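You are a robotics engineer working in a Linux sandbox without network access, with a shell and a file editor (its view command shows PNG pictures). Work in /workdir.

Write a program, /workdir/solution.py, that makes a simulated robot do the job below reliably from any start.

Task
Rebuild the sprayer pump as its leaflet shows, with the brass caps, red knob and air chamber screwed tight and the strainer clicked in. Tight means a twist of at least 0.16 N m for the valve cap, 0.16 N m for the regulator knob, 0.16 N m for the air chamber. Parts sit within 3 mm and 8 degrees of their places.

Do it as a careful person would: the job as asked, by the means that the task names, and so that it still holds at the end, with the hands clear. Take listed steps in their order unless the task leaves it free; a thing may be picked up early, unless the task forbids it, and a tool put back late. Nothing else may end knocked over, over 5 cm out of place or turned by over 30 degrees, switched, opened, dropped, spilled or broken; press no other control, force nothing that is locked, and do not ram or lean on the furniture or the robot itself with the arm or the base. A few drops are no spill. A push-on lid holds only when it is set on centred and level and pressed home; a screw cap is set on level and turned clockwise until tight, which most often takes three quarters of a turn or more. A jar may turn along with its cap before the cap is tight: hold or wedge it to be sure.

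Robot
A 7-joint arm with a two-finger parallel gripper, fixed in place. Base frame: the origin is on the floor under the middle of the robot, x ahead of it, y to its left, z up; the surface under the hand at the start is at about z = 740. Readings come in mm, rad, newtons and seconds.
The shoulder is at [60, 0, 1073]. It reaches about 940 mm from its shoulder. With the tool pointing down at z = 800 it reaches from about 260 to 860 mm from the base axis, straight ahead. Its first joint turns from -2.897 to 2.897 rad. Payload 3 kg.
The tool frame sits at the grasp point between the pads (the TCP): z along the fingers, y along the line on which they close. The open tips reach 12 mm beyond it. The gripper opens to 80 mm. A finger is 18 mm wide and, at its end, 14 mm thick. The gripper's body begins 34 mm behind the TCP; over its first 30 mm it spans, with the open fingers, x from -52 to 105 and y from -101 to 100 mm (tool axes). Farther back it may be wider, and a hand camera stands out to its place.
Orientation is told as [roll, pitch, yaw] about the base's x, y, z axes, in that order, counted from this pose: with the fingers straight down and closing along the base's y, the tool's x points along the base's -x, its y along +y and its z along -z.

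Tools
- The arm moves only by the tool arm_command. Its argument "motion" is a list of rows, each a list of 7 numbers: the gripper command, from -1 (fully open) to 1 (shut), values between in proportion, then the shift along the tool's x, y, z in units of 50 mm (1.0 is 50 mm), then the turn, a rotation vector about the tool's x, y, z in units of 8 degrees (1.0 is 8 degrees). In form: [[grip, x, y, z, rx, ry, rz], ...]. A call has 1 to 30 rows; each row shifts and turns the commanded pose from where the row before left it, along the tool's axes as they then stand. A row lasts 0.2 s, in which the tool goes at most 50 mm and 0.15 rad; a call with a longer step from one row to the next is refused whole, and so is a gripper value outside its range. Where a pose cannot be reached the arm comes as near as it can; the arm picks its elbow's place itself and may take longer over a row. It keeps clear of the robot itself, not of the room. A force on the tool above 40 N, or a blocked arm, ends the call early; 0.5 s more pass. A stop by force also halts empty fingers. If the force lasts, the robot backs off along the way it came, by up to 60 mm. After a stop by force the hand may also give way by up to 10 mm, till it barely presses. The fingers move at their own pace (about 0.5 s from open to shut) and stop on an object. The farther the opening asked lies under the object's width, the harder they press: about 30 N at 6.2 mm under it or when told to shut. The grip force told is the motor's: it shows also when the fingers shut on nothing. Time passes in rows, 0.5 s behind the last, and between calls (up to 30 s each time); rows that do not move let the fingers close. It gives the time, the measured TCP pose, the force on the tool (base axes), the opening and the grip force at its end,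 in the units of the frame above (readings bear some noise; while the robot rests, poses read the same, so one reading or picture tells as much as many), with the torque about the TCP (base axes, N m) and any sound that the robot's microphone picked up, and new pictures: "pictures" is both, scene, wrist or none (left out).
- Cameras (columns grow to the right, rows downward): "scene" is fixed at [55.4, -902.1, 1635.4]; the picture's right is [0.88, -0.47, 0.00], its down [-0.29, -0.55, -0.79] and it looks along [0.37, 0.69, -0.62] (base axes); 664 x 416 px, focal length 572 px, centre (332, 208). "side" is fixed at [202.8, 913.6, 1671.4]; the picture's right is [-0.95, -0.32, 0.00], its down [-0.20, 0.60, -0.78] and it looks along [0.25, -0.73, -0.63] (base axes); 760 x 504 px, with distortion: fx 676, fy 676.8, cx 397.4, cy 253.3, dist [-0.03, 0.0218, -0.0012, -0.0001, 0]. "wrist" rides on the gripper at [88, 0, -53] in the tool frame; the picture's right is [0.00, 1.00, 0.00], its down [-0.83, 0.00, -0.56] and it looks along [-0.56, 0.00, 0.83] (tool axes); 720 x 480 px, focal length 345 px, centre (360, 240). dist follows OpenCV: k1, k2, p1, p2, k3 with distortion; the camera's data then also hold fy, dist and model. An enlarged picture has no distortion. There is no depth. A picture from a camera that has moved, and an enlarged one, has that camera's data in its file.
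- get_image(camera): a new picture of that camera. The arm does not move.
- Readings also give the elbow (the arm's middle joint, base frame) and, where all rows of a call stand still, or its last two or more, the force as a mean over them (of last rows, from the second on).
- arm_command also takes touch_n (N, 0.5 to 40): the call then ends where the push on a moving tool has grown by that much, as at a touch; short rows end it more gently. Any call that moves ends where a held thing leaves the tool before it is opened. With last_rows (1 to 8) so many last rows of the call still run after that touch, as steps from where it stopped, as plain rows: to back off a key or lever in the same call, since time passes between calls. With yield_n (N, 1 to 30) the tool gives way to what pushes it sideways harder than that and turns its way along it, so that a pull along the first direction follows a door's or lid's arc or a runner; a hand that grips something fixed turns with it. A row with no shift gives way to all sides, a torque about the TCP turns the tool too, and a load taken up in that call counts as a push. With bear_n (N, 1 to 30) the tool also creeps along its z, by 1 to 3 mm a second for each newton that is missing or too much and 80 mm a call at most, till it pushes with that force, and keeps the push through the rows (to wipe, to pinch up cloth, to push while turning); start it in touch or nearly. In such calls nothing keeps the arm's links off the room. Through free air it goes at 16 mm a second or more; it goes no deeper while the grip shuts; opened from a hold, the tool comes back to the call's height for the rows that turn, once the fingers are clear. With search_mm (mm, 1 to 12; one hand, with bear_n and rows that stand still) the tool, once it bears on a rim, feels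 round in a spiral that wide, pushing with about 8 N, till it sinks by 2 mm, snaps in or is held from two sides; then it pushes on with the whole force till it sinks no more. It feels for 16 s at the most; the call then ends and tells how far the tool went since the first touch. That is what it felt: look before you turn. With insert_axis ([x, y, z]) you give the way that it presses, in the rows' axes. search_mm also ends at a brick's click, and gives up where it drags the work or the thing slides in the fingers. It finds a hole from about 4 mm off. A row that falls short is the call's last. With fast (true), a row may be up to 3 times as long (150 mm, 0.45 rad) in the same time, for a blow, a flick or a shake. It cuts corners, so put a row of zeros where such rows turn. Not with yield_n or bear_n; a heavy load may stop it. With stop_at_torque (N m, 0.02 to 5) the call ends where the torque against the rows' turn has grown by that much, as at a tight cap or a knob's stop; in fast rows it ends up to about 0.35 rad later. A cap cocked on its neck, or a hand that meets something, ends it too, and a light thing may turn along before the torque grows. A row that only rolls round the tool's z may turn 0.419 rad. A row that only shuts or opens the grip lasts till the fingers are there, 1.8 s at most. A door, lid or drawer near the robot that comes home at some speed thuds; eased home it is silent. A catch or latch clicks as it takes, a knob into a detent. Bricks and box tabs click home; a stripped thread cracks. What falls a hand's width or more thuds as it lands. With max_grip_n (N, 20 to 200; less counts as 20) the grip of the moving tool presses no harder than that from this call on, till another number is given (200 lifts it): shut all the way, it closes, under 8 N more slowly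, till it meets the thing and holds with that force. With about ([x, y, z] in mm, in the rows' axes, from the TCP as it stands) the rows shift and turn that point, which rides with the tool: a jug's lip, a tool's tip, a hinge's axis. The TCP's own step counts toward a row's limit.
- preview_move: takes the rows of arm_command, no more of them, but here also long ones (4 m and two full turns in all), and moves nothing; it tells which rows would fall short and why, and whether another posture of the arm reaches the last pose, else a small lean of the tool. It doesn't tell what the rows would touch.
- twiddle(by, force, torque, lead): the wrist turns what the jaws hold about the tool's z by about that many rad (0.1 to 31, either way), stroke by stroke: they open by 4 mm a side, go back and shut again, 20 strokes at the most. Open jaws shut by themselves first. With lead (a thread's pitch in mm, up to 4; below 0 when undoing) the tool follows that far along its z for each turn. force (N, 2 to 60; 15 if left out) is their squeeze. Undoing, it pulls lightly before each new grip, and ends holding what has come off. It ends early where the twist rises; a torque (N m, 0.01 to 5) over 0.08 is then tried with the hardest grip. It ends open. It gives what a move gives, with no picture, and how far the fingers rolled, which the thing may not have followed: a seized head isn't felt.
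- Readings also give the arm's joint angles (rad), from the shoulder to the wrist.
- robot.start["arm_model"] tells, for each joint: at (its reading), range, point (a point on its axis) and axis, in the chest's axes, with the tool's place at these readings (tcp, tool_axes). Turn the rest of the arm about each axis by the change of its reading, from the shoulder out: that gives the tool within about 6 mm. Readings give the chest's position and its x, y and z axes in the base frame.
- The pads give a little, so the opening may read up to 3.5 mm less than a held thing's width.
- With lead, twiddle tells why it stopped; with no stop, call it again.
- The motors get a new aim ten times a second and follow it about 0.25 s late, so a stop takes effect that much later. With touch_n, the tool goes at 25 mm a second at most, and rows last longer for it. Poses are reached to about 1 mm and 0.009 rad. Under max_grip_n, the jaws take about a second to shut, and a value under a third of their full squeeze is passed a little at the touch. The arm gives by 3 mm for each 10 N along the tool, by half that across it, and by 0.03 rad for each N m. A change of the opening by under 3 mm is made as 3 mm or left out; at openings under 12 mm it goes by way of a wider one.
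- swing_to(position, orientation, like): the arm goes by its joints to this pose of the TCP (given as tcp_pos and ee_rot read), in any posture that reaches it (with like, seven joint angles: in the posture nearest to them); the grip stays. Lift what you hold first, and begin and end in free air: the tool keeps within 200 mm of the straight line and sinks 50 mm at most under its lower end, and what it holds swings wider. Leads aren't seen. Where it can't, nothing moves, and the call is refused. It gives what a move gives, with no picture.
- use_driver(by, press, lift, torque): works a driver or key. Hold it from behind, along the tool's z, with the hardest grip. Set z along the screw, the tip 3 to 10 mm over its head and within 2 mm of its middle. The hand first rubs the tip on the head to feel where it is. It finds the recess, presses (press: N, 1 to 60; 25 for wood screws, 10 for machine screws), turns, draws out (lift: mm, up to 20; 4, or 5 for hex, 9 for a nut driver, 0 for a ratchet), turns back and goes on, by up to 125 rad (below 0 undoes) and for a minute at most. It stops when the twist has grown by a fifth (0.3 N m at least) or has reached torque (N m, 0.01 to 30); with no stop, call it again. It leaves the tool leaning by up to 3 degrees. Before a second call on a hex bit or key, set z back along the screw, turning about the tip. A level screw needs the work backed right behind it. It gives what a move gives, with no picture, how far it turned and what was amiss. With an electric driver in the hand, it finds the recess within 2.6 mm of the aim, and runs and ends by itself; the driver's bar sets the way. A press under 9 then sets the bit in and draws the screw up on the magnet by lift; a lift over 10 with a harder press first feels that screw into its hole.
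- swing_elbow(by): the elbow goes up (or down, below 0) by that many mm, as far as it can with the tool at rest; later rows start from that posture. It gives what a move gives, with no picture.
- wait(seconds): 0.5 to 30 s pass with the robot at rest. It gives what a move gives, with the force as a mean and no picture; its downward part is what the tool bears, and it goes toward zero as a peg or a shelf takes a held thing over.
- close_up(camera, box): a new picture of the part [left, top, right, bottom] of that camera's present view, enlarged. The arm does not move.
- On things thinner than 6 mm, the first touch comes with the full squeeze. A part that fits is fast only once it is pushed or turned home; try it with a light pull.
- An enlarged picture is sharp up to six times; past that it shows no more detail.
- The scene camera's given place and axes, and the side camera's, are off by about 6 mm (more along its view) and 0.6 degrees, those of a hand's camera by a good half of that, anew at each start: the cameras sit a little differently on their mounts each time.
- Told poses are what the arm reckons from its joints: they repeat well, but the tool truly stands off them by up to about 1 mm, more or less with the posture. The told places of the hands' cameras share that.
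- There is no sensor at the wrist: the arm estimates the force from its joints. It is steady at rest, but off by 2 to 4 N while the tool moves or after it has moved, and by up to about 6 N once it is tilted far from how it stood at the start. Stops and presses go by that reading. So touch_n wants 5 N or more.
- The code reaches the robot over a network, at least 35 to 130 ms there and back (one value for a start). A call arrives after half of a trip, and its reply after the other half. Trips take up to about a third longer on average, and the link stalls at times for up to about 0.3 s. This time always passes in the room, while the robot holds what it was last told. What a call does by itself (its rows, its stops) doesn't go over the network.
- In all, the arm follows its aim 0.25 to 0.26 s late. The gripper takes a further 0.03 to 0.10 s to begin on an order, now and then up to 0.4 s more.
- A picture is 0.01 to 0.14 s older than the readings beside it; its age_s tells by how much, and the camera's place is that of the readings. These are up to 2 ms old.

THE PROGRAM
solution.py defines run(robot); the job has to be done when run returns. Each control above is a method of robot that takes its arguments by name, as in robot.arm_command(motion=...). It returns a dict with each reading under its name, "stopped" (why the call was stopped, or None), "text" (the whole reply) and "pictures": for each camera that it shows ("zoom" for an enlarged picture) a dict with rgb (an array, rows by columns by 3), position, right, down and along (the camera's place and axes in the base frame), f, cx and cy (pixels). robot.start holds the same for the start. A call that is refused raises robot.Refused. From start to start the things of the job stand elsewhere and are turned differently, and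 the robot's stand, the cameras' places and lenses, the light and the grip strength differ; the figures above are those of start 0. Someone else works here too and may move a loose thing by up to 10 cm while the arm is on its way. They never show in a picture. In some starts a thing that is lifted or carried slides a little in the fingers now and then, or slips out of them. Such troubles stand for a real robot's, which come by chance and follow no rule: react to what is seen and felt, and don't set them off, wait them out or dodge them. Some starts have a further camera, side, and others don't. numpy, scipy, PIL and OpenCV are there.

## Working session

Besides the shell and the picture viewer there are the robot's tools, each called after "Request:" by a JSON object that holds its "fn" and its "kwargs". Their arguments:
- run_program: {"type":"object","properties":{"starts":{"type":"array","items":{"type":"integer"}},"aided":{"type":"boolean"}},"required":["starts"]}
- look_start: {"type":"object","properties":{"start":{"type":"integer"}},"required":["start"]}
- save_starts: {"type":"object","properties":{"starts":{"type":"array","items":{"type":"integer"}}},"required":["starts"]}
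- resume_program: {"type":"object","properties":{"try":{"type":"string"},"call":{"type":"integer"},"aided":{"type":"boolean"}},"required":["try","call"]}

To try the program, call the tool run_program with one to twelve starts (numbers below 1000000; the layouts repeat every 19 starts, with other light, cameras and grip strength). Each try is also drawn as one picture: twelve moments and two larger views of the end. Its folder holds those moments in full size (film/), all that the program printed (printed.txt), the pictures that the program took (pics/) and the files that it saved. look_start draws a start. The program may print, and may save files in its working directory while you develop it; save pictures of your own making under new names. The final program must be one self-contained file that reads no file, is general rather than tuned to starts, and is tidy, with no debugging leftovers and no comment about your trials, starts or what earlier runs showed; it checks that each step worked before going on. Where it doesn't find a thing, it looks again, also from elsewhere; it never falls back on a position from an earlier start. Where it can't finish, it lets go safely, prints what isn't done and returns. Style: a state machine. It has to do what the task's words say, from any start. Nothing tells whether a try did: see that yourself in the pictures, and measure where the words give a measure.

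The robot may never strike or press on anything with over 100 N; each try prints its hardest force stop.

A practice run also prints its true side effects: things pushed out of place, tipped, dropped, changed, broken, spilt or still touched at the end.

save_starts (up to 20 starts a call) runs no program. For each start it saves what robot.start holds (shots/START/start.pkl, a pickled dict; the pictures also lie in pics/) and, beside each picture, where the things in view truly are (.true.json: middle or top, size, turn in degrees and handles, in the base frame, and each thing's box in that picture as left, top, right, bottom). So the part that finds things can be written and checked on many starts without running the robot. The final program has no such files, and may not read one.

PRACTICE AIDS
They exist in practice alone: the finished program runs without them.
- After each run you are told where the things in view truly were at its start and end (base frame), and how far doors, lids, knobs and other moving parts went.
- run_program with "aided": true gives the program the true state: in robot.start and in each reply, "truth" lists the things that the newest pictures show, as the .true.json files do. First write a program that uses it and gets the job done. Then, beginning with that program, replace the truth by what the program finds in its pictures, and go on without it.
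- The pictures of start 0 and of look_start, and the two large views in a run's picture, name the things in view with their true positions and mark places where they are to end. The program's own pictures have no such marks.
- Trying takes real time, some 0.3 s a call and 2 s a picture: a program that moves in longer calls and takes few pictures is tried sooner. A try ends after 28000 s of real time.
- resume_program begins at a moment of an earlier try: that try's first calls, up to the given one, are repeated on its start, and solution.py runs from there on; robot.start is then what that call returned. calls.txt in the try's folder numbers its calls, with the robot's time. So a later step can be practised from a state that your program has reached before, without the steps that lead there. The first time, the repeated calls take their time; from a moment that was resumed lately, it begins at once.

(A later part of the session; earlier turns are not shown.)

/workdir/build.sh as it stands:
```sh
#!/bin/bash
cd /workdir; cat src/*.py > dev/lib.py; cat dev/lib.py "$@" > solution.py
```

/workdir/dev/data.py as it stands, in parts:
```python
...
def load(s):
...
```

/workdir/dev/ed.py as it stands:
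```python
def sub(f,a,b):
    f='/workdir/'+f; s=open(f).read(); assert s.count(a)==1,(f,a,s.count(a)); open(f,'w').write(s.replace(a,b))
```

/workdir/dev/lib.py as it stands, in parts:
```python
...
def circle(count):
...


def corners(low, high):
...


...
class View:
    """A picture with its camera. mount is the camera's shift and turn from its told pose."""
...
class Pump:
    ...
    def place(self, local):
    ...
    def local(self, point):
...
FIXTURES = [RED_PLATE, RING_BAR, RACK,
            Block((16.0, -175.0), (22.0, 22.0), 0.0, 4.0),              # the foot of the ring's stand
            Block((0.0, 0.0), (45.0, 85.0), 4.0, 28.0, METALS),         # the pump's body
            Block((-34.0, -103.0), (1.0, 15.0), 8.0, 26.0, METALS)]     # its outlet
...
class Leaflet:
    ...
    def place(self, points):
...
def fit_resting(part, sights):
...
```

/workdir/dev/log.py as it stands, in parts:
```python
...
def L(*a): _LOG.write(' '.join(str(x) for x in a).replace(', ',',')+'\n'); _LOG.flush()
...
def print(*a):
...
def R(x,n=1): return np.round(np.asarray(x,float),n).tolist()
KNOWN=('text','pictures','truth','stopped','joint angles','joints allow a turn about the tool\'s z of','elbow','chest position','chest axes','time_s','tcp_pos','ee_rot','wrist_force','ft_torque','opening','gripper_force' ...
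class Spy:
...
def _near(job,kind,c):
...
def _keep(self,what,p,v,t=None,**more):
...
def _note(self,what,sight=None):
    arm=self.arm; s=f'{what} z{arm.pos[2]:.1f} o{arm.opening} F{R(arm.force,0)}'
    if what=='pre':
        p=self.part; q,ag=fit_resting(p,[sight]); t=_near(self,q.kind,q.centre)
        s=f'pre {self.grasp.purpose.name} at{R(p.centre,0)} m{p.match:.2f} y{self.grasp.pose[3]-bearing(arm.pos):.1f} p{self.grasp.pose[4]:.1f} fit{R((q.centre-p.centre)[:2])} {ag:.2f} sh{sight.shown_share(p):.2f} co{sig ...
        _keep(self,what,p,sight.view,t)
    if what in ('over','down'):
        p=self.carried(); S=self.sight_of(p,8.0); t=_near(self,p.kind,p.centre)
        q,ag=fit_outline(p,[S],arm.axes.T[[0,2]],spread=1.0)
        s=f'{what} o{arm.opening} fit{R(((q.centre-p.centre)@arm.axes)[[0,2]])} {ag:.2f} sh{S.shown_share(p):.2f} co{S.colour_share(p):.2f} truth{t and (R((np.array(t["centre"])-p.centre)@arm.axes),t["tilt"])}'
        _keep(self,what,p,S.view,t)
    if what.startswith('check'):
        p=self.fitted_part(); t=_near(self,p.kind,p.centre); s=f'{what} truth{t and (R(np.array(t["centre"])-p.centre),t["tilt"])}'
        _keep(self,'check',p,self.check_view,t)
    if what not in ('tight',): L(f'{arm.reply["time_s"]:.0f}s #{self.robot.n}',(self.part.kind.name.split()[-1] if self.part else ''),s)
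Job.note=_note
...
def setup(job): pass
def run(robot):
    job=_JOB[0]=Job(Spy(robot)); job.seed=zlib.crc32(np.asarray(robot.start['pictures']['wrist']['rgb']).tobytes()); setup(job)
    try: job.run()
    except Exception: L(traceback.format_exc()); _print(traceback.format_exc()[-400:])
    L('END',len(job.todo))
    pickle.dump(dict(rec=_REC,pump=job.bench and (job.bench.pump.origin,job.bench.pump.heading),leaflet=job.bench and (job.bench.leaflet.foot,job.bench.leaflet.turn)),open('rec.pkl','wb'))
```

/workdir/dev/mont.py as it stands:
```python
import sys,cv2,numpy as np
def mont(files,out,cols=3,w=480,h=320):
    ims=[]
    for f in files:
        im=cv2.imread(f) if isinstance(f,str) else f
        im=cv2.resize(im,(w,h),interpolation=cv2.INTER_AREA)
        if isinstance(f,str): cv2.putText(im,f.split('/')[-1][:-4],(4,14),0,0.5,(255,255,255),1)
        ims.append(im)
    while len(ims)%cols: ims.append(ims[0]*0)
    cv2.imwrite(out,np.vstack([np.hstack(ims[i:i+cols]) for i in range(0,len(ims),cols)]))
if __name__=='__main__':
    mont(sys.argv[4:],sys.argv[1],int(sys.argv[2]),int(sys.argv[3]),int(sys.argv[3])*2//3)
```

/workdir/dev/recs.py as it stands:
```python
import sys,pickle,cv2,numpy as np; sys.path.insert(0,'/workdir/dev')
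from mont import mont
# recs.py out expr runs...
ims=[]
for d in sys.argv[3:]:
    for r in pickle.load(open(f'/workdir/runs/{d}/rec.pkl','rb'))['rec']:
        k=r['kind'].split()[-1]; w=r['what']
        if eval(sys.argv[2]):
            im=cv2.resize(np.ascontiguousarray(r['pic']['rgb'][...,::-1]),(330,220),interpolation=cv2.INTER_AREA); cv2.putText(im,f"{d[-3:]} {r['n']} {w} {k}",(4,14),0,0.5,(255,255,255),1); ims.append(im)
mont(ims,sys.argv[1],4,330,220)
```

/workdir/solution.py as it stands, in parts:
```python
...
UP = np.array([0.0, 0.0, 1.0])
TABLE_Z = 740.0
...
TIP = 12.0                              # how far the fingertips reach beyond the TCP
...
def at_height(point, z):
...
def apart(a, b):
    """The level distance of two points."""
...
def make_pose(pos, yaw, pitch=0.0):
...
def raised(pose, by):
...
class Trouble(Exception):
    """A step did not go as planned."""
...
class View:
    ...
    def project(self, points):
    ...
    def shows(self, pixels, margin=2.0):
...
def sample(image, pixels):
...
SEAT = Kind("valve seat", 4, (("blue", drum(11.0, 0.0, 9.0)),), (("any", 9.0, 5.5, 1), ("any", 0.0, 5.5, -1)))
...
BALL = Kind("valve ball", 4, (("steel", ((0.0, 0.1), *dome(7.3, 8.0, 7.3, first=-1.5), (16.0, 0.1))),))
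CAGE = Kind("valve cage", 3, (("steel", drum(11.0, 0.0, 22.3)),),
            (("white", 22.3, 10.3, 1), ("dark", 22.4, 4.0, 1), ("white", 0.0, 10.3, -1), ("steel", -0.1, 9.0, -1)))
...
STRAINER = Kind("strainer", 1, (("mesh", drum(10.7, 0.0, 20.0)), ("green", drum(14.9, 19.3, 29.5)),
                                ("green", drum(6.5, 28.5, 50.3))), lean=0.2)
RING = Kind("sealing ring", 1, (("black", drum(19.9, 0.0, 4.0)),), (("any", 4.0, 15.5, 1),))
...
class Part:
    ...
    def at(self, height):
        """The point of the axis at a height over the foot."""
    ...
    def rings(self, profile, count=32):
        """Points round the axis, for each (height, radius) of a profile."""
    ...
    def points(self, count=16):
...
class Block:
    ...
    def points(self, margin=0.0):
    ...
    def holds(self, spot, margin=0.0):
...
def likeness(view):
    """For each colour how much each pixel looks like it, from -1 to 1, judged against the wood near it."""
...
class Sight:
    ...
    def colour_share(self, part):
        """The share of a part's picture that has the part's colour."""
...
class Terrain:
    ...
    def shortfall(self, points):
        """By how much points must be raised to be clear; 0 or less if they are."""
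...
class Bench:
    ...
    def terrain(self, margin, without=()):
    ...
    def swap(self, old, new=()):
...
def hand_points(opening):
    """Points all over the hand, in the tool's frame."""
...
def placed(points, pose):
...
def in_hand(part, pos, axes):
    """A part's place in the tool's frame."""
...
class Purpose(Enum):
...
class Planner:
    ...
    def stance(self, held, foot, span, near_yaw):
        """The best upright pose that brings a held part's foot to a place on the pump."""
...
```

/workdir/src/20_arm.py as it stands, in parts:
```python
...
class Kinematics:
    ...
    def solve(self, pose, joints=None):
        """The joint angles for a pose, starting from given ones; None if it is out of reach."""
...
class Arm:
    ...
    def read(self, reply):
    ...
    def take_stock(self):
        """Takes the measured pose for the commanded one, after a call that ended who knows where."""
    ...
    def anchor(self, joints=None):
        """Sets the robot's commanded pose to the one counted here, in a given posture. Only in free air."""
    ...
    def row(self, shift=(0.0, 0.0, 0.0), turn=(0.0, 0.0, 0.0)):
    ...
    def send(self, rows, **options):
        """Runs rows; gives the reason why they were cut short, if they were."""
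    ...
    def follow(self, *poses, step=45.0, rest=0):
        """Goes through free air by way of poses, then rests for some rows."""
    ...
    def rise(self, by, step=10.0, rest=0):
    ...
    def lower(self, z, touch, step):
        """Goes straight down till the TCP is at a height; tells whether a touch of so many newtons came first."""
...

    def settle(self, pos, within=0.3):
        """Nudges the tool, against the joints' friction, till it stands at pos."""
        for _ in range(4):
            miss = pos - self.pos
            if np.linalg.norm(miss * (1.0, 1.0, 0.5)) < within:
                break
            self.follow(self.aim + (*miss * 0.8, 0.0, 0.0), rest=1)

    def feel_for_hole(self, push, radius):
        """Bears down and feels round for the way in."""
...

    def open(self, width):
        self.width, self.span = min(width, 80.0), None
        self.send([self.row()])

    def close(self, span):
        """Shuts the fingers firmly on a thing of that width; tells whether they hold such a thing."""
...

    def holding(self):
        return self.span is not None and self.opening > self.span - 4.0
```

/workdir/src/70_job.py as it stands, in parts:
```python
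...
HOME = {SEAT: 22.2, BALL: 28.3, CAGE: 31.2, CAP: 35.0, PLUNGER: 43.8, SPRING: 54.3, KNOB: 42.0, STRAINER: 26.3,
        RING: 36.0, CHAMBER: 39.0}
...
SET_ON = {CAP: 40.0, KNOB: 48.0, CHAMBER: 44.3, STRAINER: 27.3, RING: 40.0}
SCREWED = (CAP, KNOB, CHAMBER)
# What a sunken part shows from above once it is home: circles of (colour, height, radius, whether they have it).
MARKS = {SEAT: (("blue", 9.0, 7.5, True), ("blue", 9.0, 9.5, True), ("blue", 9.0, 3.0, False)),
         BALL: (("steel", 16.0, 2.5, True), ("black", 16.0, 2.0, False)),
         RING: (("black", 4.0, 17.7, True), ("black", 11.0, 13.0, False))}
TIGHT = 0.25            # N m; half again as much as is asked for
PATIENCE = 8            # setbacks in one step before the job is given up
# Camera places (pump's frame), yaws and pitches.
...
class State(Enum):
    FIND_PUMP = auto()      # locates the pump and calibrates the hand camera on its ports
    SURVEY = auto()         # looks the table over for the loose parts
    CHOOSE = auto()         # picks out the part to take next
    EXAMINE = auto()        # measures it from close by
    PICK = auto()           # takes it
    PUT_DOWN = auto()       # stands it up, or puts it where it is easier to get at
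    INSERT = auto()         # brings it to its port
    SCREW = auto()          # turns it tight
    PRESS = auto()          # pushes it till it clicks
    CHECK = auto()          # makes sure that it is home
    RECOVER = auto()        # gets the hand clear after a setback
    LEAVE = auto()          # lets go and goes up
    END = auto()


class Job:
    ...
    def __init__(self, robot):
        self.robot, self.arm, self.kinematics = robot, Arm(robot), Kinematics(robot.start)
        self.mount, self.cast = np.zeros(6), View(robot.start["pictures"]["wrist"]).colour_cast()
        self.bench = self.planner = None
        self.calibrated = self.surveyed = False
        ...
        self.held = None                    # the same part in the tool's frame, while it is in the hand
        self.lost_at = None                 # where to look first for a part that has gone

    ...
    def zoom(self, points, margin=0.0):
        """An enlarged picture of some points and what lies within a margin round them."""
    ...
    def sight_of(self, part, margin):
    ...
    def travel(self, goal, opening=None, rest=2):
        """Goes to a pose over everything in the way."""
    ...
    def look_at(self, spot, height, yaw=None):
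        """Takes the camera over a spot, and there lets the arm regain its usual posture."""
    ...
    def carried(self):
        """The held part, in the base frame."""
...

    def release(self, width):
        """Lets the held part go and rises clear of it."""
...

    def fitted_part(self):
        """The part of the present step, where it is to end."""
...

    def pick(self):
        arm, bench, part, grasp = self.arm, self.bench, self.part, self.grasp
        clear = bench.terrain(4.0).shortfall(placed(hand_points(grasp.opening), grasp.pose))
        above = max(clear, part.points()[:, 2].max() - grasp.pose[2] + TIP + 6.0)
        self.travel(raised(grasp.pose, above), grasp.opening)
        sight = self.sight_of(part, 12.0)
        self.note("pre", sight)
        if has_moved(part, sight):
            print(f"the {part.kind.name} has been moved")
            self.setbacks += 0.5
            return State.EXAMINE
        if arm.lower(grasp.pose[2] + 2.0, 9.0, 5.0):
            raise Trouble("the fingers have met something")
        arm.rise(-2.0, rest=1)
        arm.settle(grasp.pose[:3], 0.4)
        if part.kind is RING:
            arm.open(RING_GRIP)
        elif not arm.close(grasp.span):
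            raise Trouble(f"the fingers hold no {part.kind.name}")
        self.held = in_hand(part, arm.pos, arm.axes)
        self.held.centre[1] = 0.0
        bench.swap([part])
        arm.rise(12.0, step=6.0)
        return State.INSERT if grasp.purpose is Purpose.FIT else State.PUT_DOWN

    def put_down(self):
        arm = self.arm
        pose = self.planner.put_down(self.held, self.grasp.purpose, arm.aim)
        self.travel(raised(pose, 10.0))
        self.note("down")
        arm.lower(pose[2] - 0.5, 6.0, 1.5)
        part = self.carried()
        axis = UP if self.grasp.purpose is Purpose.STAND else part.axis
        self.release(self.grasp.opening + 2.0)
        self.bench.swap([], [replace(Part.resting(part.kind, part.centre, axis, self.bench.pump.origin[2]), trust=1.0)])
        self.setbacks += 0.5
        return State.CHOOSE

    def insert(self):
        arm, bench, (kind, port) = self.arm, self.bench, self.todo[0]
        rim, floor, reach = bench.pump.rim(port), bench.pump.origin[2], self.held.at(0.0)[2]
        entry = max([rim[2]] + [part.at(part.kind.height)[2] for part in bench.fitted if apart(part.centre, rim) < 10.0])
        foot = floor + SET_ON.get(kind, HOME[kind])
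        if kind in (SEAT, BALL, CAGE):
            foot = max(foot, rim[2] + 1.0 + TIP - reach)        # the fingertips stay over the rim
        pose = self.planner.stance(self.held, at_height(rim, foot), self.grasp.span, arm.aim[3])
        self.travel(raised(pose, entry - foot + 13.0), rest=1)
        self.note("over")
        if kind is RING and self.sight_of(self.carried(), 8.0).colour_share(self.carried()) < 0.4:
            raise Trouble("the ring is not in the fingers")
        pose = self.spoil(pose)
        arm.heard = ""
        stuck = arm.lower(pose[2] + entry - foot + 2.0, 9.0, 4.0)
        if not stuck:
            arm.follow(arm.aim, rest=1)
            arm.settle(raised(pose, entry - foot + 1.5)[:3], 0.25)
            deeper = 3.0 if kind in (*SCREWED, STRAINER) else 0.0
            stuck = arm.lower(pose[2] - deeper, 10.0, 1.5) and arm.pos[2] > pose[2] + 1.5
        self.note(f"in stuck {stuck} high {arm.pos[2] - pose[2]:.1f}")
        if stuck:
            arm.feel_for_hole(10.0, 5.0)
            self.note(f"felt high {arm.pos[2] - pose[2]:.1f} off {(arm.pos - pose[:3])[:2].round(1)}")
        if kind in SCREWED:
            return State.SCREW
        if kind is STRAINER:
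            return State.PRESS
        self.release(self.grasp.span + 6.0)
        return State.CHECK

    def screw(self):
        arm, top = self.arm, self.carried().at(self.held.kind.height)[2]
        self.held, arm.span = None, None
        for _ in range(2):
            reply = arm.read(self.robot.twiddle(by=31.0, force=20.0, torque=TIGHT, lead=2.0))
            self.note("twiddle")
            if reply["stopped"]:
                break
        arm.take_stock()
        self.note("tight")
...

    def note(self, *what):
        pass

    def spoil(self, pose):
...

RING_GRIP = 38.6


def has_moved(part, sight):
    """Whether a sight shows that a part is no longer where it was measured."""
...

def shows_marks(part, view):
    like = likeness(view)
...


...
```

```bash
cd /workdir; cat > /tmp/e1.py <<'E'
import sys; sys.path.insert(0,'/workdir/dev')
from ed import sub
f='src/70_job.py'
s=open('/workdir/'+f).read()
a=s.index("    def pick(self):"); b=s.index("    def put_down(self):")
s=s[:a]+'''    def pick(self):
        part = self.part
        self.come_over()
        sight = self.sight_of(part, 12.0)
        self.note("pre", sight)
        if has_moved(part, sight):
            print(f"the {part.kind.name} has been moved")
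            self.setbacks += 0.5
            return State.EXAMINE
        self.straddle()
        self.lift()
        return State.INSERT if self.grasp.purpose is Purpose.FIT else State.PUT_DOWN

    def come_over(self):
        """Brings the open fingers just over the part."""
        grasp = self.grasp
        clear = self.bench.terrain(4.0).shortfall(placed(hand_points(grasp.opening), grasp.pose))
        above = max(clear, self.part.points()[:, 2].max() - grasp.pose[2] + TIP + 6.0)
        self.travel(raised(grasp.pose, above), grasp.opening)

    def straddle(self):
        if self.arm.lower(self.grasp.pose[2] + 2.0, 9.0, 5.0):
            raise Trouble("the fingers have met something")
        self.arm.rise(-2.0, rest=1)
        self.arm.settle(self.grasp.pose[:3], 0.4)

    def lift(self):
        arm, part = self.arm, self.part
        if part.kind is RING:
            arm.nip(RING_GRIP)
        elif not arm.close(self.grasp.span):
            raise Trouble(f"the fingers hold no {part.kind.name}")
        self.held = in_hand(part, arm.pos, arm.axes)
        self.held.centre[1] = 0.0
        self.bench.swap([part])
        arm.rise(12.0, step=6.0)
        if not self.holds():
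            raise Trouble(f"the {part.kind.name} has stayed behind")

'''+s[b:]
a=s.index("    def insert(self):"); b=s.index("    def note(self")
s=s[:a]+'''    def insert(self):
        arm, bench, (kind, port) = self.arm, self.bench, self.todo[0]
        rim, floor, reach = bench.pump.rim(port), bench.pump.origin[2], self.held.at(0.0)[2]
        entry = max([rim[2]] + [part.at(part.kind.height)[2] for part in bench.fitted if apart(part.centre, rim) < 10.0])
        foot = floor + SET_ON.get(kind, HOME[kind])
        if kind in (SEAT, BALL, CAGE):
            foot = max(foot, rim[2] + TIP - reach)              # the fingertips come to rest on the rim
        pose = self.planner.stance(self.held, at_height(rim, foot), self.grasp.span, arm.aim[3])
        self.travel(raised(pose, entry - foot + 13.0), rest=1)
        self.note("over")
        if not self.holds():
            raise Trouble(f"the {kind.name} is no longer in the fingers")
        pose, arm.heard = self.spoil(pose), ""
        if not arm.lower(pose[2] + entry - foot + 2.0, 9.0, 4.0):
            arm.follow(arm.aim, rest=1)
            arm.settle(raised(pose, entry - foot + 1.5)[:3], 0.25)
        high = arm.land(pose[2] - (0.0 if kind is RING else 2.0)) - pose[2]
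        self.note(f"in high {high:.1f}")
        if high > SEATED:
            arm.feel_for_hole(8.0, 5.0)
            high = arm.land(pose[2] - 2.0) - pose[2]
            self.note(f"felt high {high:.1f} off {(arm.pos - pose[:3])[:2].round(1)}")
            if high > SEATED:
                raise Trouble(f"the {kind.name} does not go in")
        if kind is STRAINER:
            return State.PRESS
        arm.ease_off()
        if kind in SCREWED:
            return State.SCREW
        self.release(self.grasp.span + 6.0)
        return State.CHECK

    def screw(self):
        arm, part = self.arm, self.carried()
        self.held, arm.span, tight = None, None, False
        for _ in range(3):
            stopped = arm.twiddle(by=31.0, force=20.0, torque=TWIST, lead=LEAD)
            self.note("twiddle")
            if stopped:
                tight = arm.feel_twist(LEAST_TWIST)
                self.note(f"tight {tight}")
                arm.open(self.grasp.span + 8.0)
                if tight or "torque asked for" not in stopped:
                    break
        arm.open(self.grasp.span + 8.0)
        arm.rise(part.at(part.kind.height)[2] + TIP + 10.0 - arm.pos[2])
        arm.aim[4] = 0.0
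        arm.anchor()
        self.fast = tight
        return State.CHECK

    def press(self):
        arm, start = self.arm, self.arm.aim.copy()
        while "snap" not in arm.heard and arm.force[2] < 31.0 and arm.aim[2] > start[2] - 20.0:
            arm.rise(-1.5, rest=2)
        self.note(f"pressed {arm.heard}")
        arm.ease_off()
        self.fast = "snap" in arm.heard
        if not self.fast:
            raise Trouble("the strainer has not clicked")
        self.release(self.grasp.span + 6.0)
        return State.CHECK

    def check(self):
        part = self.fitted_part()
        high = self.look_into_port(part) if part.kind in MARKS else self.feel_for_top(part)
        if abs(high) < 2.3 and (self.fast or part.kind not in (*SCREWED, STRAINER)):
            self.bench.fitted.append(part)
            self.todo.pop(0)
            self.setbacks, self.fast = 0, False
            return State.CHOOSE
        self.setbacks += 1
        if high <= -2.3:
            print(f"the {part.kind.name} is not at its port")
            self.lost_at = part.centre
            return State.SURVEY
        print(f"the {part.kind.name} is not home")
        self.part = replace(part, centre=part.centre + UP * high)
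        return State.LEAVE if part.kind in (SEAT, BALL) else State.TAKE_OFF

    def look_into_port(self, part):
        """By how much a sunken part seems too high: 0 if it is home, far below that if it is not there."""
        rim = self.bench.pump.rim(self.todo[0][1])
        for height in (140.0, 190.0):
            self.look_at(part.at(part.kind.height), height)
            self.check_view = self.zoom(part.points(), 30.0)
            shares = mark_shares(part, self.check_view)
            self.note(f"check {np.round(shares, 2)}")
            if min(shares) > 0.6:
                return 0.0
        return rim[2] - part.bottom if shares[0] > 0.25 else -np.inf

    def feel_for_top(self, part):
        """By how much the top of a part that stands out of its port is too high."""
        arm, top = self.arm, part.at(part.kind.height)
        arm.width = 0.0
        arm.follow(make_pose(at_height(top, arm.aim[2]), arm.aim[3]), rest=3)
        high = arm.land(top[2] + TIP - 5.0, 6.0) - TIP - top[2]
        self.note(f"touch {high:.1f}")
        arm.rise(15.0)
        arm.anchor()
        return high

    def take_off(self):
        """Takes a part that is not home off its port again."""
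        arm, part = self.arm, self.part
        self.bench.swap([], [part])
        self.grasp = self.planner.grasp(part)
        if self.grasp is None:
            return State.LEAVE
        self.grasp.purpose = Purpose.SHIFT
        self.come_over()
        self.straddle()
        if part.kind in SCREWED:
            for _ in range(2):
                if arm.twiddle(by=-31.0, force=30.0, lead=-LEAD):
                    break
            part.centre[2] += arm.pos[2] - self.grasp.pose[2]
        self.lift()
        arm.rise(25.0)
        arm.aim[4] = 0.0
        arm.anchor()
        return State.PUT_DOWN

    # ---- setbacks and the end

    def recover(self):
        arm = self.arm
        if not self.calibrated:
            return State.FIND_PUMP
        if self.holds():
            arm.rise(25.0)
            arm.anchor()
            self.grasp.purpose = Purpose.STAND if self.grasp.purpose is Purpose.STAND else Purpose.SHIFT
            return State.PUT_DOWN
        self.lost_at, self.held = None if self.held is None else arm.pos, None
        at_port = self.lost_at is not None and apart(self.lost_at, self.fitted_part().centre) < 25.0
        arm.open(max(arm.opening + 6.0, 25.0))
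        arm.rise(max(self.bench.pump.origin[2] + 130.0 - arm.pos[2], 10.0), step=15.0)
        arm.anchor(self.kinematics.solve(arm.aim))
        return State.CHECK if at_port else State.SURVEY

    def leave(self):
        arm = self.arm
        if self.holds():
            arm.lower(TABLE_Z + TIP, 6.0, 3.0)
        arm.open(arm.opening + 12.0)
        arm.rise(max(TABLE_Z + 200.0 - arm.pos[2], 10.0), step=20.0)
        return State.END

'''+s[b:]
s=s.replace("RING_GRIP = 38.6\n\n\n","")
a=s.index("def shows_marks"); b=s.index("def run(robot)")
s=s[:a]+'''def mark_shares(part, view):
    """For each mark of a part that is home, how much of it a view shows."""
    like = likeness(view)
    return [float(np.mean((sample(like[colour], view.project(part.rings([(height, radius)]))) > least) == wanted))
            for colour, least, height, radius, wanted in MARKS[part.kind]]


'''+s[b:]
open('/workdir/'+f,'w').write(s)
sub(f,'''# What a sunken part shows from above once it is home: circles of (colour, height, radius, whether they have it).
MARKS = {SEAT: (("blue", 9.0, 7.5, True), ("blue", 9.0, 9.5, True), ("blue", 9.0, 3.0, False)),
         BALL: (("steel", 16.0, 2.5, True), ("black", 16.0, 2.0, False)),
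         RING: (("black", 4.0, 17.7, True), ("black", 11.0, 13.0, False))}
TIGHT = 0.25            # N m; half again as much as is asked for
''','''# What a sunken part shows from above once it is home: circles that have or lack a colour.
# Each is (colour, least likeness, height, radius, whether it has the colour).
MARKS = {SEAT: (("blue", 0.0, 9.0, 7.5, True), ("blue", 0.0, 9.0, 9.5, True), ("blue", 0.0, 9.0, 3.0, False)),
         BALL: (("steel", 0.0, 16.0, 2.5, True), ("black", 0.0, 16.0, 2.0, False)),
         RING: (("black", -0.95, 3.5, 18.0, True), ("black", 0.0, 11.0, 13.0, False))}
SEATED = 2.0            # a held part that stays higher than this over its place has met something
RING_GRIP = 39.0        # the opening that holds the ring and leaves it round
LEAD = 2.0              # the pitch of the threads
TWIST = 0.3             # N m; what the threads are tightened to
LEAST_TWIST = 0.2       # N m; what they must then be felt to bear
''')
sub(f,'''    RECOVER = auto() ''','''    TAKE_OFF = auto()       # takes it off again if it is not
    RECOVER = auto() ''')
sub(f,'''        self.lost_at = None  ''','''        self.fast = False                   # whether it has been felt to be tight, or heard to click
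        self.lost_at = None  ''')
sub(f,'''    def release(self, width):''','''    def holds(self):
        """Whether the part is still in the fingers. The ring is held too lightly for them to tell."""
        if self.held is not None and self.held.kind is RING:
            return self.sight_of(self.carried(), 8.0).colour_share(self.carried()) > 0.5
        return self.held is not None and self.arm.holding()

    def release(self, width):''')
f='src/20_arm.py'
sub(f,'''    def settle(self, pos''','''    def land(self, z, touch=9.0):
        """Goes slowly down to a height, or onto what lies in the way; gives the height reached."""
        self.rise(-1.5 if self.lower(z, touch, 1.5) else 0.0, rest=1)
        return self.pos[2]

    def ease_off(self):
        """Stops pressing down."""
        if self.aim[2] < self.pos[2] - 0.5:
            self.rise(self.pos[2] - self.aim[2], step=3.0)

    def settle(self, pos''')
sub(f,'''    def open(self, width):''','''    def twiddle(self, **how):
        """Turns what stands between the fingers; gives the reason why it stopped, if it did."""
        stopped = self.read(self.robot.twiddle(**how))["stopped"]
        self.take_stock()
        self.width = self.opening
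        return stopped

    def feel_twist(self, least):
        """Grips hard and turns clockwise by small steps; tells whether the thing bears that twist."""
        self.width = 0.0
        self.send([self.row()] * 3)
        idle, twist = self.reply["ft_torque"][2], 0.0
        for _ in range(6):
            self.send([self.row(turn=(0.0, 0.0, 0.01)), self.row(), self.row()])
            twist = self.reply["ft_torque"][2] - idle
            if twist >= least:
                break
        self.take_stock()
        self.twist = twist
        return twist >= least

    def open(self, width):''')
sub(f,'''    def holding(self):''','''    def nip(self, width):
        """Shuts the fingers to just that opening, round a soft thing."""
        asked = width
        for _ in range(4):
            self.open(asked)
            if abs(self.opening - width) < 0.55:
                break
            asked += 0.8 * (width - self.opening)
            self.open(width + 5.0)

    def holding(self):''')
f='dev/log.py'
sub(f,"'mean force','stops so far')","'mean force','stops so far','strokes')")
sub(f,"    if what not in ('tight',): L(","    if what.startswith('tight'): s+=f' twist {arm.twist:.2f}'\n    L(")
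E
python3 /tmp/e1.py; ./build.sh dev/log.py; python3 -c "import ast;ast.parse(open('solution.py').read())"; python3 -m pyflakes solution.py 2>/dev/null | head; grep -h " o3[789]\.\| o40\." runs/015_start*/trace.txt | cut -c1-110 | awk 'NR%6==0' | head -12
```

```text
278 490.3 arm_command [] [698.8,-37.8,846.9] [0.002,0.002,0.197] o37.7 g24.1 F[0.3,0.1,0.2] T[-0.14,-0.06,0.27
284 501.6 arm_command ['bear_n','search_mm'] [700.6,-36.3,822.6] [0.005,0.007,0.195] o37.7 g24.1 F[-0.6,0.1,0.
380 652.4 arm_command ['touch_n'] [698.5,-109.7,797.9] [0.0,0.0,0.958] o39.8 g2.1 F[0.3,-2.0,0.4] T[0.13,0.05,
374 715.1 arm_command [] [679.4,-235.3,810.4] [0.002,0.0,0.415] o37.8 g0.1 F[2.4,-1.8,-0.3] T[0.32,0.3,-0.08] 
402 752.5 arm_command [] [697.6,-60.4,831.8] [-0.004,0.0,1.035] o37.8 g0.0 F[1.1,-2.6,0.6] T[0.34,0.16,-0.01] 
433 790.8 arm_command [] [697.8,-60.1,810.1] [0.003,-0.002,1.031] o38.1 g1.3 F[2.2,-1.7,-0.1] T[0.16,0.19,-0.0
441 797.5 arm_command [] [698.1,-59.9,798.5] [0.003,-0.002,1.031] o38.1 g1.2 F[3.0,-1.5,-1.2] T[0.2,0.31,-0.12
322 628.5 arm_command ['touch_n'] [699.0,61.6,846.0] [0.0,0.0,0.527] o37.5 g26.9 F[-0.9,-1.1,0.4] T[-0.04,-0.0
328 638.5 arm_command ['touch_n'] [697.5,60.1,815.7] [0.0,-0.002,0.529] o37.1 g25.9 F[3.4,0.9,1.1] T[0.1,-0.01
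336 754.6 arm_command [] [698.3,60.7,811.4] [-0.007,-0.014,1.452] o37.4 g26.7 F[-0.4,0.9,0.7] T[-0.2,-0.09,0.3
415 864.2 arm_command [] [679.7,-186.0,775.0] [0.0,-0.002,0.49] o40.1 g0.0 F[-0.4,-1.2,-0.1] T[0.18,0.0,-0.15]
480 963.8 arm_command [] [679.1,-185.1,810.0] [-0.002,-0.002,0.492] o39.6 g1.8 F[0.4,0.3,1.8] T[-0.03,-0.14,-0
```

```bash
cd /workdir; awk '$1>=368 && $1<=375 || $1>=424 && $1<=431' runs/015_start2/trace.txt | cut -c1-105; echo; awk '$1>=411 && $1<=417' runs/015_start6/trace.txt | cut -c1-105
```

```text
368 709.5 arm_command [] [680.2,-235.4,777.2] [0.0,0.0,0.415] o51.8 g0.1 F[2.8,-3.0,-1.2] T[0.35,0.3,-0.0
370 711.0 arm_command ['touch_n'] [679.9,-235.5,767.0] [0.0,0.0,0.415] o51.8 g0.1 F[2.2,-3.6,0.6] T[0.38,
371 712.0 arm_command [] [680.0,-235.4,765.1] [0.0,0.0,0.415] o51.8 g0.0 F[2.2,-2.5,1.0] T[0.27,0.24,0.0]
372 713.0 arm_command [] [680.0,-235.4,765.2] [0.0,0.0,0.415] o38.1 g1.0 F[2.2,-2.2,0.9] T[0.24,0.23,0.0]
373 714.0 arm_command [] [679.9,-235.4,776.8] [0.0,0.0,0.415] o37.8 g0.4 F[0.2,-2.9,-0.6] T[0.34,0.04,-0.
374 715.1 arm_command [] [679.4,-235.3,810.4] [0.002,0.0,0.415] o37.8 g0.1 F[2.4,-1.8,-0.3] T[0.32,0.3,-0
375 717.8 arm_command [] [697.8,-60.0,832.7] [0.002,-0.002,1.036] o37.8 g0.1 F[2.0,-2.3,1.5] T[0.22,0.26,
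424 779.8 arm_command ['touch_n'] [679.5,-234.5,766.4] [0.0,-0.002,0.417] o51.8 g0.1 F[1.2,-2.7,1.1] T[0.
425 780.8 arm_command [] [679.4,-234.5,764.4] [0.0,-0.002,0.417] o51.8 g0.0 F[2.6,-1.1,0.8] T[0.19,0.31,0
426 781.8 arm_command [] [679.4,-234.5,764.4] [0.0,-0.002,0.417] o51.8 g0.1 F[2.7,-1.1,0.9] T[0.19,0.32,0
427 782.9 arm_command [] [679.1,-235.6,765.6] [0.0,-0.002,0.417] o51.8 g0.1 F[1.8,-2.7,0.5] T[0.38,0.25,0
428 783.9 arm_command [] [679.4,-234.7,764.7] [0.0,-0.002,0.417] o51.8 g0.1 F[3.6,-2.5,-0.3] T[0.32,0.4,0
429 784.9 arm_command [] [679.4,-234.8,764.8] [0.0,-0.002,0.417] o38.1 g0.9 F[3.7,-2.6,-0.4] T[0.32,0.41,
430 785.9 arm_command [] [679.0,-234.7,776.4] [0.0,-0.002,0.417] o38.1 g1.1 F[4.3,-2.7,0.0] T[0.15,0.46,-
431 787.0 arm_command [] [678.7,-234.2,811.0] [0.0,-0.002,0.417] o38.1 g0.7 F[0.9,-2.1,-2.8] T[0.15,0.06,

412 860.8 arm_command ['touch_n'] [679.9,-185.9,765.2] [-0.002,-0.004,0.49] o51.6 g0.1 F[-0.9,-1.6,0.1] T
413 861.9 arm_command [] [679.9,-186.0,763.2] [-0.002,-0.002,0.49] o51.6 g0.1 F[-0.7,-1.8,0.5] T[0.12,-0.
414 863.3 arm_command [] [679.9,-186.0,763.3] [-0.002,-0.002,0.49] o37.3 g1.3 F[-0.7,-1.8,0.4] T[0.11,-0.
415 864.2 arm_command [] [679.7,-186.0,775.0] [0.0,-0.002,0.49] o40.1 g0.0 F[-0.4,-1.2,-0.1] T[0.18,0.0,-
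416 865.3 arm_command [] [679.7,-186.2,808.3] [-0.002,-0.002,0.49] o40.1 g0.1 F[0.8,0.2,1.4] T[-0.07,0.05
417 868.1 arm_command [] [697.9,-11.0,831.1] [0.002,0.003,0.937] o40.1 g0.1 F[-0.4,-0.2,1.1] T[-0.17,-0.1
```

```bash
cd /workdir; python3 dev/recs.py /tmp/a.png "k=='ring' and w in ('pre','over')" 015_start2 015_start6 2>&1 | tail -1
```

```text
(no output)
```

View /tmp/a.png

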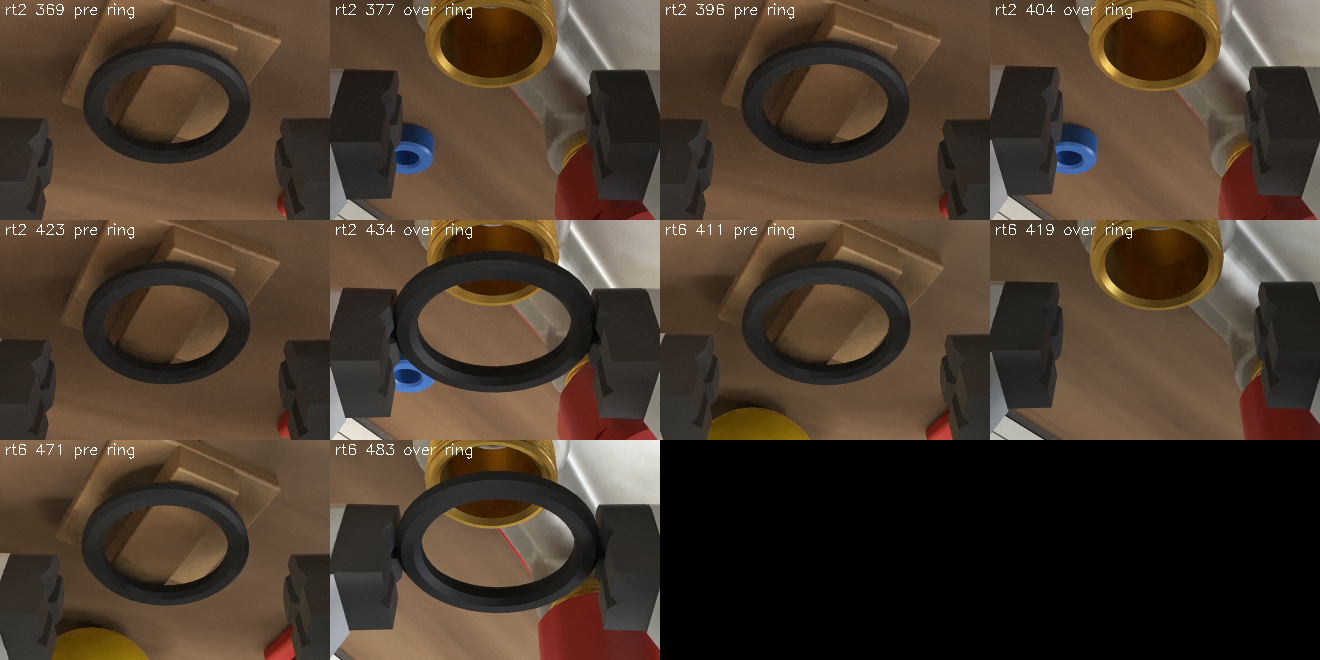

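```bash
cd /workdir; cat > /tmp/r1.py <<'E'
import sys,pickle,glob,json; sys.path.insert(0,'/workdir/dev')
from lib import *
d='015_start2'; R=pickle.load(open(f'/workdir/runs/{d}/rec.pkl','rb')); pump=Pump(*R['pump']); ims=[]
def draw(v,im):
    for b in FIXTURES[1:2]+FIXTURES[3:4]:
        P=v.project(pump.place(corners((b.middle[0]-b.half[0],b.middle[1]-b.half[1],b.top),(b.middle[0]+b.half[0],b.middle[1]+b.half[1],b.top))))
        for q in P: cv2.circle(im,tuple(int(x) for x in q),3,(0,255,0),-1)
for r in R['rec']:
    if r['what']=='pre' and 'ring'==r['kind'].split()[-1]:
        v=View(r['pic'],r['mount'],r['cast']); im=np.ascontiguousarray(r['pic']['rgb'][...,::-1]).copy(); im=np.clip(im*1.6,0,255).astype(np.uint8); draw(v,im); ims.append(cv2.resize(im,(720,480))); n=r['n']; print(r['centre'],r['truth'],pump.local(r['centre']),pump.heading); break
fs=sorted(glob.glob(f'runs/{d}/pics/*.png')); print([f.split('/')[-1] for f in fs if abs(int(f.split('/')[-1].split('_')[0])-n)<400][-12:])
cv2.imwrite('/tmp/a.png',np.hstack(ims))
E
python3 /tmp/r1.py; ls runs/015_start2/pics | wc -l
```

```text
[ 679.70416669 -235.24774473  757.66115136] {'name': 'sealing ring', 'centre': [680.0, -235.0, 757.0], 'size': [40.0, 40.0, 4.0], 'yaw': -90.0, 'tilt': 0, 'foot_top_z': [755.0, 759.0]} [  15.86785358 -175.03816798   17.        ] 0.0003898363039800298
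['468_zoom.png', '479_zoom.png', '480_zoom.png', '492_zoom.png', '495_wrist.png', '496_zoom.png', '499_zoom.png', '509_zoom.png', '516_wrist.png', '517_zoom.png', '520_zoom.png', '532_zoom.png']
182
```

View /tmp/a.png

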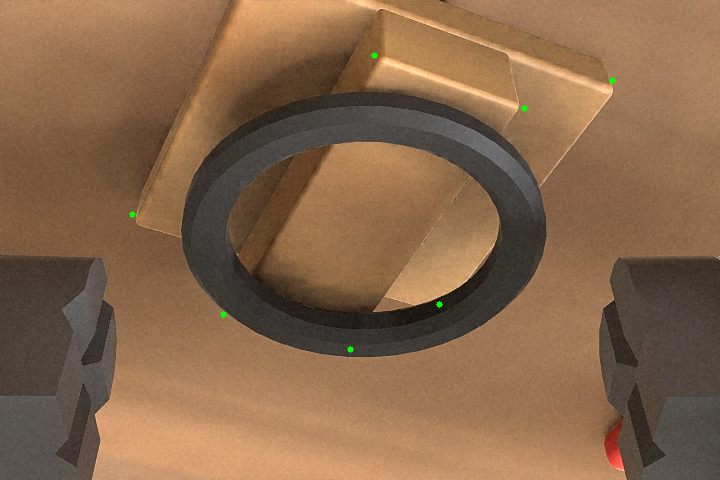

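```bash
cd /workdir; cat > /tmp/x2.py <<'E'

def setup(job):
    job.todo=[(RING,'chamber')]
    def pick():
        arm=job.arm; part=job.part; job.come_over(); base=job.grasp.pose.copy(); rng=np.random.default_rng(job.seed)
        combos=[(t,w) for t in (-3,-5,-7) for w in (39.,37.5,36.,33.)]; rng.shuffle(combos)
        for tips,w in combos:
            S=job.sight_of(part,15.); t=_near(job,RING,part.centre)
            if t is None or t['tilt']>5 or abs(t['centre'][2]-757)>1.5: L('gone',t); break
            part,ag=fit_resting(part,[S])
            job.grasp.pose[:3]=part.at(tips+TIP); job.straddle(); z=arm.pos[2]
            arm.open(w); o1,g1=arm.opening,arm.reply['gripper_force']; arm.width=arm.opening
            arm.rise(12.,step=6.); g2=arm.reply['gripper_force']; arm.rise(40.,step=20.,rest=3)
            p=replace(part,centre=part.centre+UP*52); S=job.sight_of(p,8.); t=[t for t in job.robot.truth if t['name']==RING.name]
            L(f'tips {tips} ask {w} z{z:.1f} o{o1} g{g1} {g2} {arm.reply["gripper_force"]} o{arm.opening} co{S.colour_share(p):.2f}',t and (R(np.array(t[0]['centre'])-p.centre),t[0]['size'],t[0]['tilt']))
            _keep(job,f'{tips} {w}',p,S.view)
            arm.rise(-40.,step=20.); arm.rise(-11.5,step=4.,rest=1); arm.open(52.); arm.rise(22.,rest=2)
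        job.todo=[]; return State.LEAVE
    job.pick=pick
E
./build.sh dev/log.py /tmp/x2.py
```

```text
(no output)
```

Request:
{"fn": "run_program", "kwargs": {"starts": [0,1,2], "aided": true}}

```text
start 0: the program ran to its end; ended at 113 s after 74 calls; force stops 0; side effects: none; picture: runs/016_start0/film.png
truly, at the start (base frame, mm): valve seat middle [767.0, -125.0, 744.0], turned 46.0 degrees; valve ball middle [550.0, 207.0, 748.0], turned 165.0 degrees; valve seat middle [826.0, 132.0, 744.0], turned 154.0 degrees; valve ball middle [587.0, 209.0, 748.0], turned -107.0 degrees; valve seat middle [747.0, -66.0, 744.0], turned 153.0 degrees; valve ball middle [572.0, 274.0, 748.0], turned -109.0 degrees; valve seat middle [775.0, 20.0, 744.0], turned -170.0 degrees; valve ball middle [541.0, 237.0, 748.0], turned -92.0 degrees; valve cage middle [421.0, 131.0, 751.0], turned 94.0 degrees; valve cage middle [700.0, 39.0, 751.0], turned 45.0 degrees; valve cage middle [410.0, -8.0, 751.0], turned -4.0 degrees; regulator plunger middle [779.0, 258.0, 754.0], turned -142.0 degrees; regulator spring middle [777.0, 125.0, 751.0], turned 44.0 degrees; sealing ring middle [680.0, -285.0, 757.0], turned -90.0 degrees; valve cap middle [491.0, -37.0, 751.0], turned -106.0 degrees; valve cap middle [774.0, -218.0, 751.0], turned -17.0 degrees
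truly, at the end (base frame, mm): valve seat middle [767.0, -125.0, 744.0], turned 46.0 degrees; valve ball middle [550.0, 207.0, 748.0], turned 165.0 degrees; valve seat middle [826.0, 132.0, 744.0], turned 154.0 degrees; valve ball middle [587.0, 209.0, 748.0], turned -107.0 degrees; valve seat middle [747.0, -66.0, 744.0], turned 153.0 degrees; valve ball middle [572.0, 274.0, 748.0], turned -109.0 degrees; valve seat middle [775.0, 20.0, 744.0], turned -170.0 degrees; valve ball middle [541.0, 237.0, 748.0], turned -92.0 degrees; valve cage middle [421.0, 131.0, 751.0], turned 94.0 degrees; valve cage middle [700.0, 39.0, 751.0], turned 45.0 degrees; valve cage middle [410.0, -8.0, 751.0], turned -4.0 degrees; regulator plunger middle [779.0, 258.0, 754.0], turned -142.0 degrees; regulator spring middle [777.0, 125.0, 751.0], turned 44.0 degrees; sealing ring middle [684.0, -321.0, 746.0], turned 107.0 degrees; valve cap middle [491.0, -37.0, 751.0], turned -106.0 degrees; valve cap middle [774.0, -218.0, 751.0], turned -17.0 degrees

start 1: the program ran to its end; ended at 149 s after 106 calls; force stops 0; side effects: none; picture: runs/016_start1/film.png
truly, at the start (base frame, mm): valve seat middle [771.0, -71.0, 744.0], turned -114.0 degrees; valve ball middle [563.0, -47.0, 748.0], turned -172.0 degrees; valve seat middle [419.0, 44.0, 744.0], turned 174.0 degrees; valve ball middle [589.0, 7.0, 748.0], turned -68.0 degrees; valve seat middle [530.0, 81.0, 744.0], turned -44.0 degrees; valve ball middle [751.0, 95.0, 748.0], turned -59.0 degrees; valve seat middle [542.0, 6.0, 744.0], turned -37.0 degrees; valve ball middle [790.0, 38.0, 748.0], turned -165.0 degrees; valve cage middle [855.0, 155.0, 751.0], turned -94.0 degrees; valve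 cage middle [474.0, 114.0, 751.0], turned 44.0 degrees; valve cage middle [680.0, 287.0, 751.0], turned 35.0 degrees; regulator plunger middle [572.0, 182.0, 754.0], turned -167.0 degrees; regulator spring middle [505.0, 237.0, 751.0], turned 53.0 degrees; sealing ring middle [680.0, -285.0, 757.0], turned -90.0 degrees; valve cap middle [509.0, -466.0, 751.0], turned 65.0 degrees; valve cap middle [543.0, -124.0, 751.0], turned -45.0 degrees
truly, at the end (base frame, mm): valve seat middle [771.0, -71.0, 744.0], turned -114.0 degrees; valve ball middle [563.0, -47.0, 748.0], turned -172.0 degrees; valve seat middle [419.0, 44.0, 744.0], turned 174.0 degrees; valve ball middle [589.0, 7.0, 748.0], turned -68.0 degrees; valve seat middle [530.0, 81.0, 744.0], turned -44.0 degrees; valve ball middle [751.0, 95.0, 748.0], turned -59.0 degrees; valve seat middle [542.0, 6.0, 744.0], turned -37.0 degrees; valve ball middle [790.0, 38.0, 748.0], turned -165.0 degrees; valve cage middle [855.0, 155.0, 751.0], turned -94.0 degrees; valve cage middle [474.0, 114.0, 751.0], turned 44.0 degrees; valve cage middle [680.0, 287.0, 751.0], turned 35.0 degrees; regulator plunger middle [572.0, 182.0, 754.0], turned -167.0 degrees; regulator spring middle [505.0, 237.0, 751.0], turned 53.0 degrees; sealing ring middle [652.0, -310.0, 760.0], turned 62.0 degrees; valve cap middle [509.0, -466.0, 751.0], turned 65.0 degrees; valve cap middle [543.0, -124.0, 751.0], turned -45.0 degrees

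start 2: the program ran to its end; ended at 232 s after 160 calls; force stops 0; side effects: none; picture: runs/016_start2/film.png
truly, at the start (base frame, mm): valve seat middle [721.0, 135.0, 744.0], turned 44.0 degrees; valve ball middle [674.0, 290.0, 748.0], turned -156.0 degrees; valve seat middle [446.0, 274.0, 744.0], turned 29.0 degrees; valve ball middle [596.0, 79.0, 748.0], turned -104.0 degrees; valve seat middle [784.0, -187.0, 744.0], turned 1.0 degrees; valve ball middle [789.0, 137.0, 748.0], turned -64.0 degrees; valve seat middle [781.0, 14.0, 744.0], turned -69.0 degrees; valve ball middle [510.0, -112.0, 748.0], turned -174.0 degrees; valve cage middle [794.0, 84.0, 751.0], turned -11.0 degrees; valve cage middle [523.0, 37.0, 751.0], turned -146.0 degrees; valve cage middle [750.0, 218.0, 751.0], turned -66.0 degrees; regulator plunger middle [469.0, -38.0, 754.0], turned -124.0 degrees; regulator spring middle [729.0, 342.0, 751.0], turned -114.0 degrees; sealing ring middle [680.0, -235.0, 757.0], turned -90.0 degrees; valve cap middle [539.0, -29.0, 751.0], turned -73.0 degrees; valve cap middle [578.0, -242.0, 751.0], turned 147.0 degrees
truly, at the end (base frame, mm): valve seat middle [721.0, 135.0, 744.0], turned 44.0 degrees; valve ball middle [674.0, 290.0, 748.0], turned -156.0 degrees; valve seat middle [446.0, 274.0, 744.0], turned 29.0 degrees; valve ball middle [596.0, 79.0, 748.0], turned -104.0 degrees; valve seat middle [784.0, -187.0, 744.0], turned 1.0 degrees; valve ball middle [789.0, 137.0, 748.0], turned -64.0 degrees; valve seat middle [781.0, 14.0, 744.0], turned -69.0 degrees; valve ball middle [510.0, -112.0, 748.0], turned -174.0 degrees; valve cage middle [794.0, 84.0, 751.0], turned -11.0 degrees; valve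 cage middle [523.0, 37.0, 751.0], turned -146.0 degrees; valve cage middle [750.0, 218.0, 751.0], turned -66.0 degrees; regulator plunger middle [469.0, -38.0, 754.0], turned -124.0 degrees; regulator spring middle [729.0, 342.0, 751.0], turned -114.0 degrees; sealing ring middle [680.0, -287.0, 742.0], turned 118.0 degrees; valve cap middle [539.0, -29.0, 751.0], turned -73.0 degrees; valve cap middle [578.0, -242.0, 751.0], turned 147.0 degrees
pick: stopped in row 2: the held thing left the tool; the commanded pose is now the measured one
pick: stopped in row 4: the held thing left the tool; the commanded pose is now the measured one
```

```bash
cd /workdir; for s in 0 1 2; do cut -c1-150 runs/016_start$s/log.txt; done; python3 dev/recs.py /tmp/a.png "True" 016_start0 016_start1 016_start2
```

```text
tips -7 ask 39.0 z760.0 o39.3 g0.9 0.8 0.4 o39.3 co0.73 ([-0.1,0.1,-0.0],[40.0,40.0,4.0],0)
tips -5 ask 37.5 z761.9 o37.7 g1.1 1.5 2.2 o38.0 co0.75 ([-0.9,1.2,-2.0],[40.0,40.0,4.0],0)
tips -7 ask 36.0 z759.9 o35.8 g0.4 1.3 1.0 o35.9 co0.27 ([-0.7,0.8,-9.0],[40.0,40.0,4.0],0)
gone {'name': 'sealing ring','centre': [684.0,-321.0,746.0],'size': [40.0,40.0,4.0],'yaw': 107.0,'tilt': 169,'foot_top_z': [739.0,753.0]}
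END 0
tips -3 ask 36.0 z763.5 o36.9 g2.0 1.5 0.0 o35.9 co0.08 ([-3.0,1.9,-51.6],[40.0,40.0,4.0],0)
tips -7 ask 36.0 z760.6 o36.4 g1.1 0.3 0.0 o35.9 co0.12 ([0.5,0.2,-51.6],[40.0,40.0,4.0],0)
tips -3 ask 37.5 z763.4 o36.4 g1.8 0.5 0.0 o35.9 co0.04 ([-1.1,0.0,-51.6],[40.0,40.0,4.0],0)
tips -7 ask 39.0 z759.8 o39.3 g1.3 1.5 1.1 o39.5 co0.75 ([-0.9,-0.4,0.4],[40.0,40.0,4.0],0)
tips -7 ask 33.0 z760.5 o31.2 g0.1 1.0 1.0 o31.2 co0.42 ([-0.9,-0.2,-9.6],[40.0,40.0,4.0],0)
gone {'name': 'sealing ring','centre': [652.0,-310.0,760.0],'size': [40.0,40.0,4.0],'yaw': 62.0,'tilt': 98,'foot_top_z': [737.0,782.0]}
END 0
tips -3 ask 37.5 z764.8 o38.7 g0.1 0.1 0.3 o38.7 co0.75 ([0.3,-1.1,-2.5],[40.0,40.0,4.0],0)
tips -7 ask 37.5 z761.0 o37.4 g1.3 1.3 1.5 o37.4 co0.92 ([0.6,0.4,-0.5],[40.0,40.0,4.0],0)
tips -5 ask 37.5 z762.3 o37.8 g0.8 3.1 2.8 o38.7 co0.83 ([0.5,0.4,-0.5],[40.0,40.0,4.0],0)
  #81 arm_command stopped in row 2: the held thing left the tool; the commanded pose is now the measured one {}
!! 81 pick: stopped in row 2: the held thing left the tool; the commanded pose is now the measured one
tips -3 ask 37.5 z765.1 o37.8 g1.8 2.1 1.1 o37.8 co0.69 ([-0.0,-0.5,-2.5],[40.0,40.0,4.0],0)
tips -7 ask 37.5 z760.5 o35.8 g2.3 0.0 0.0 o35.5 co0.12 ([-0.4,-0.1,-52.5],[40.0,40.0,4.0],0)
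tips -5 ask 37.5 z762.0 o38.1 g2.2 2.9 3.4 o38.7 co0.85 ([0.7,-0.8,-1.5],[40.0,40.0,4.0],0)
  #131 arm_command stopped in row 4: the held thing left the tool; the commanded pose is now the measured one {}
!! 131 pick: stopped in row 4: the held thing left the tool; the commanded pose is now the measured one
tips -3 ask 37.5 z764.9 o37.8 g0.8 0.9 0.1 o37.4 co0.02 ([-0.3,-51.5,-67.5],[40.0,40.0,4.0],180)
gone None
END 0
```

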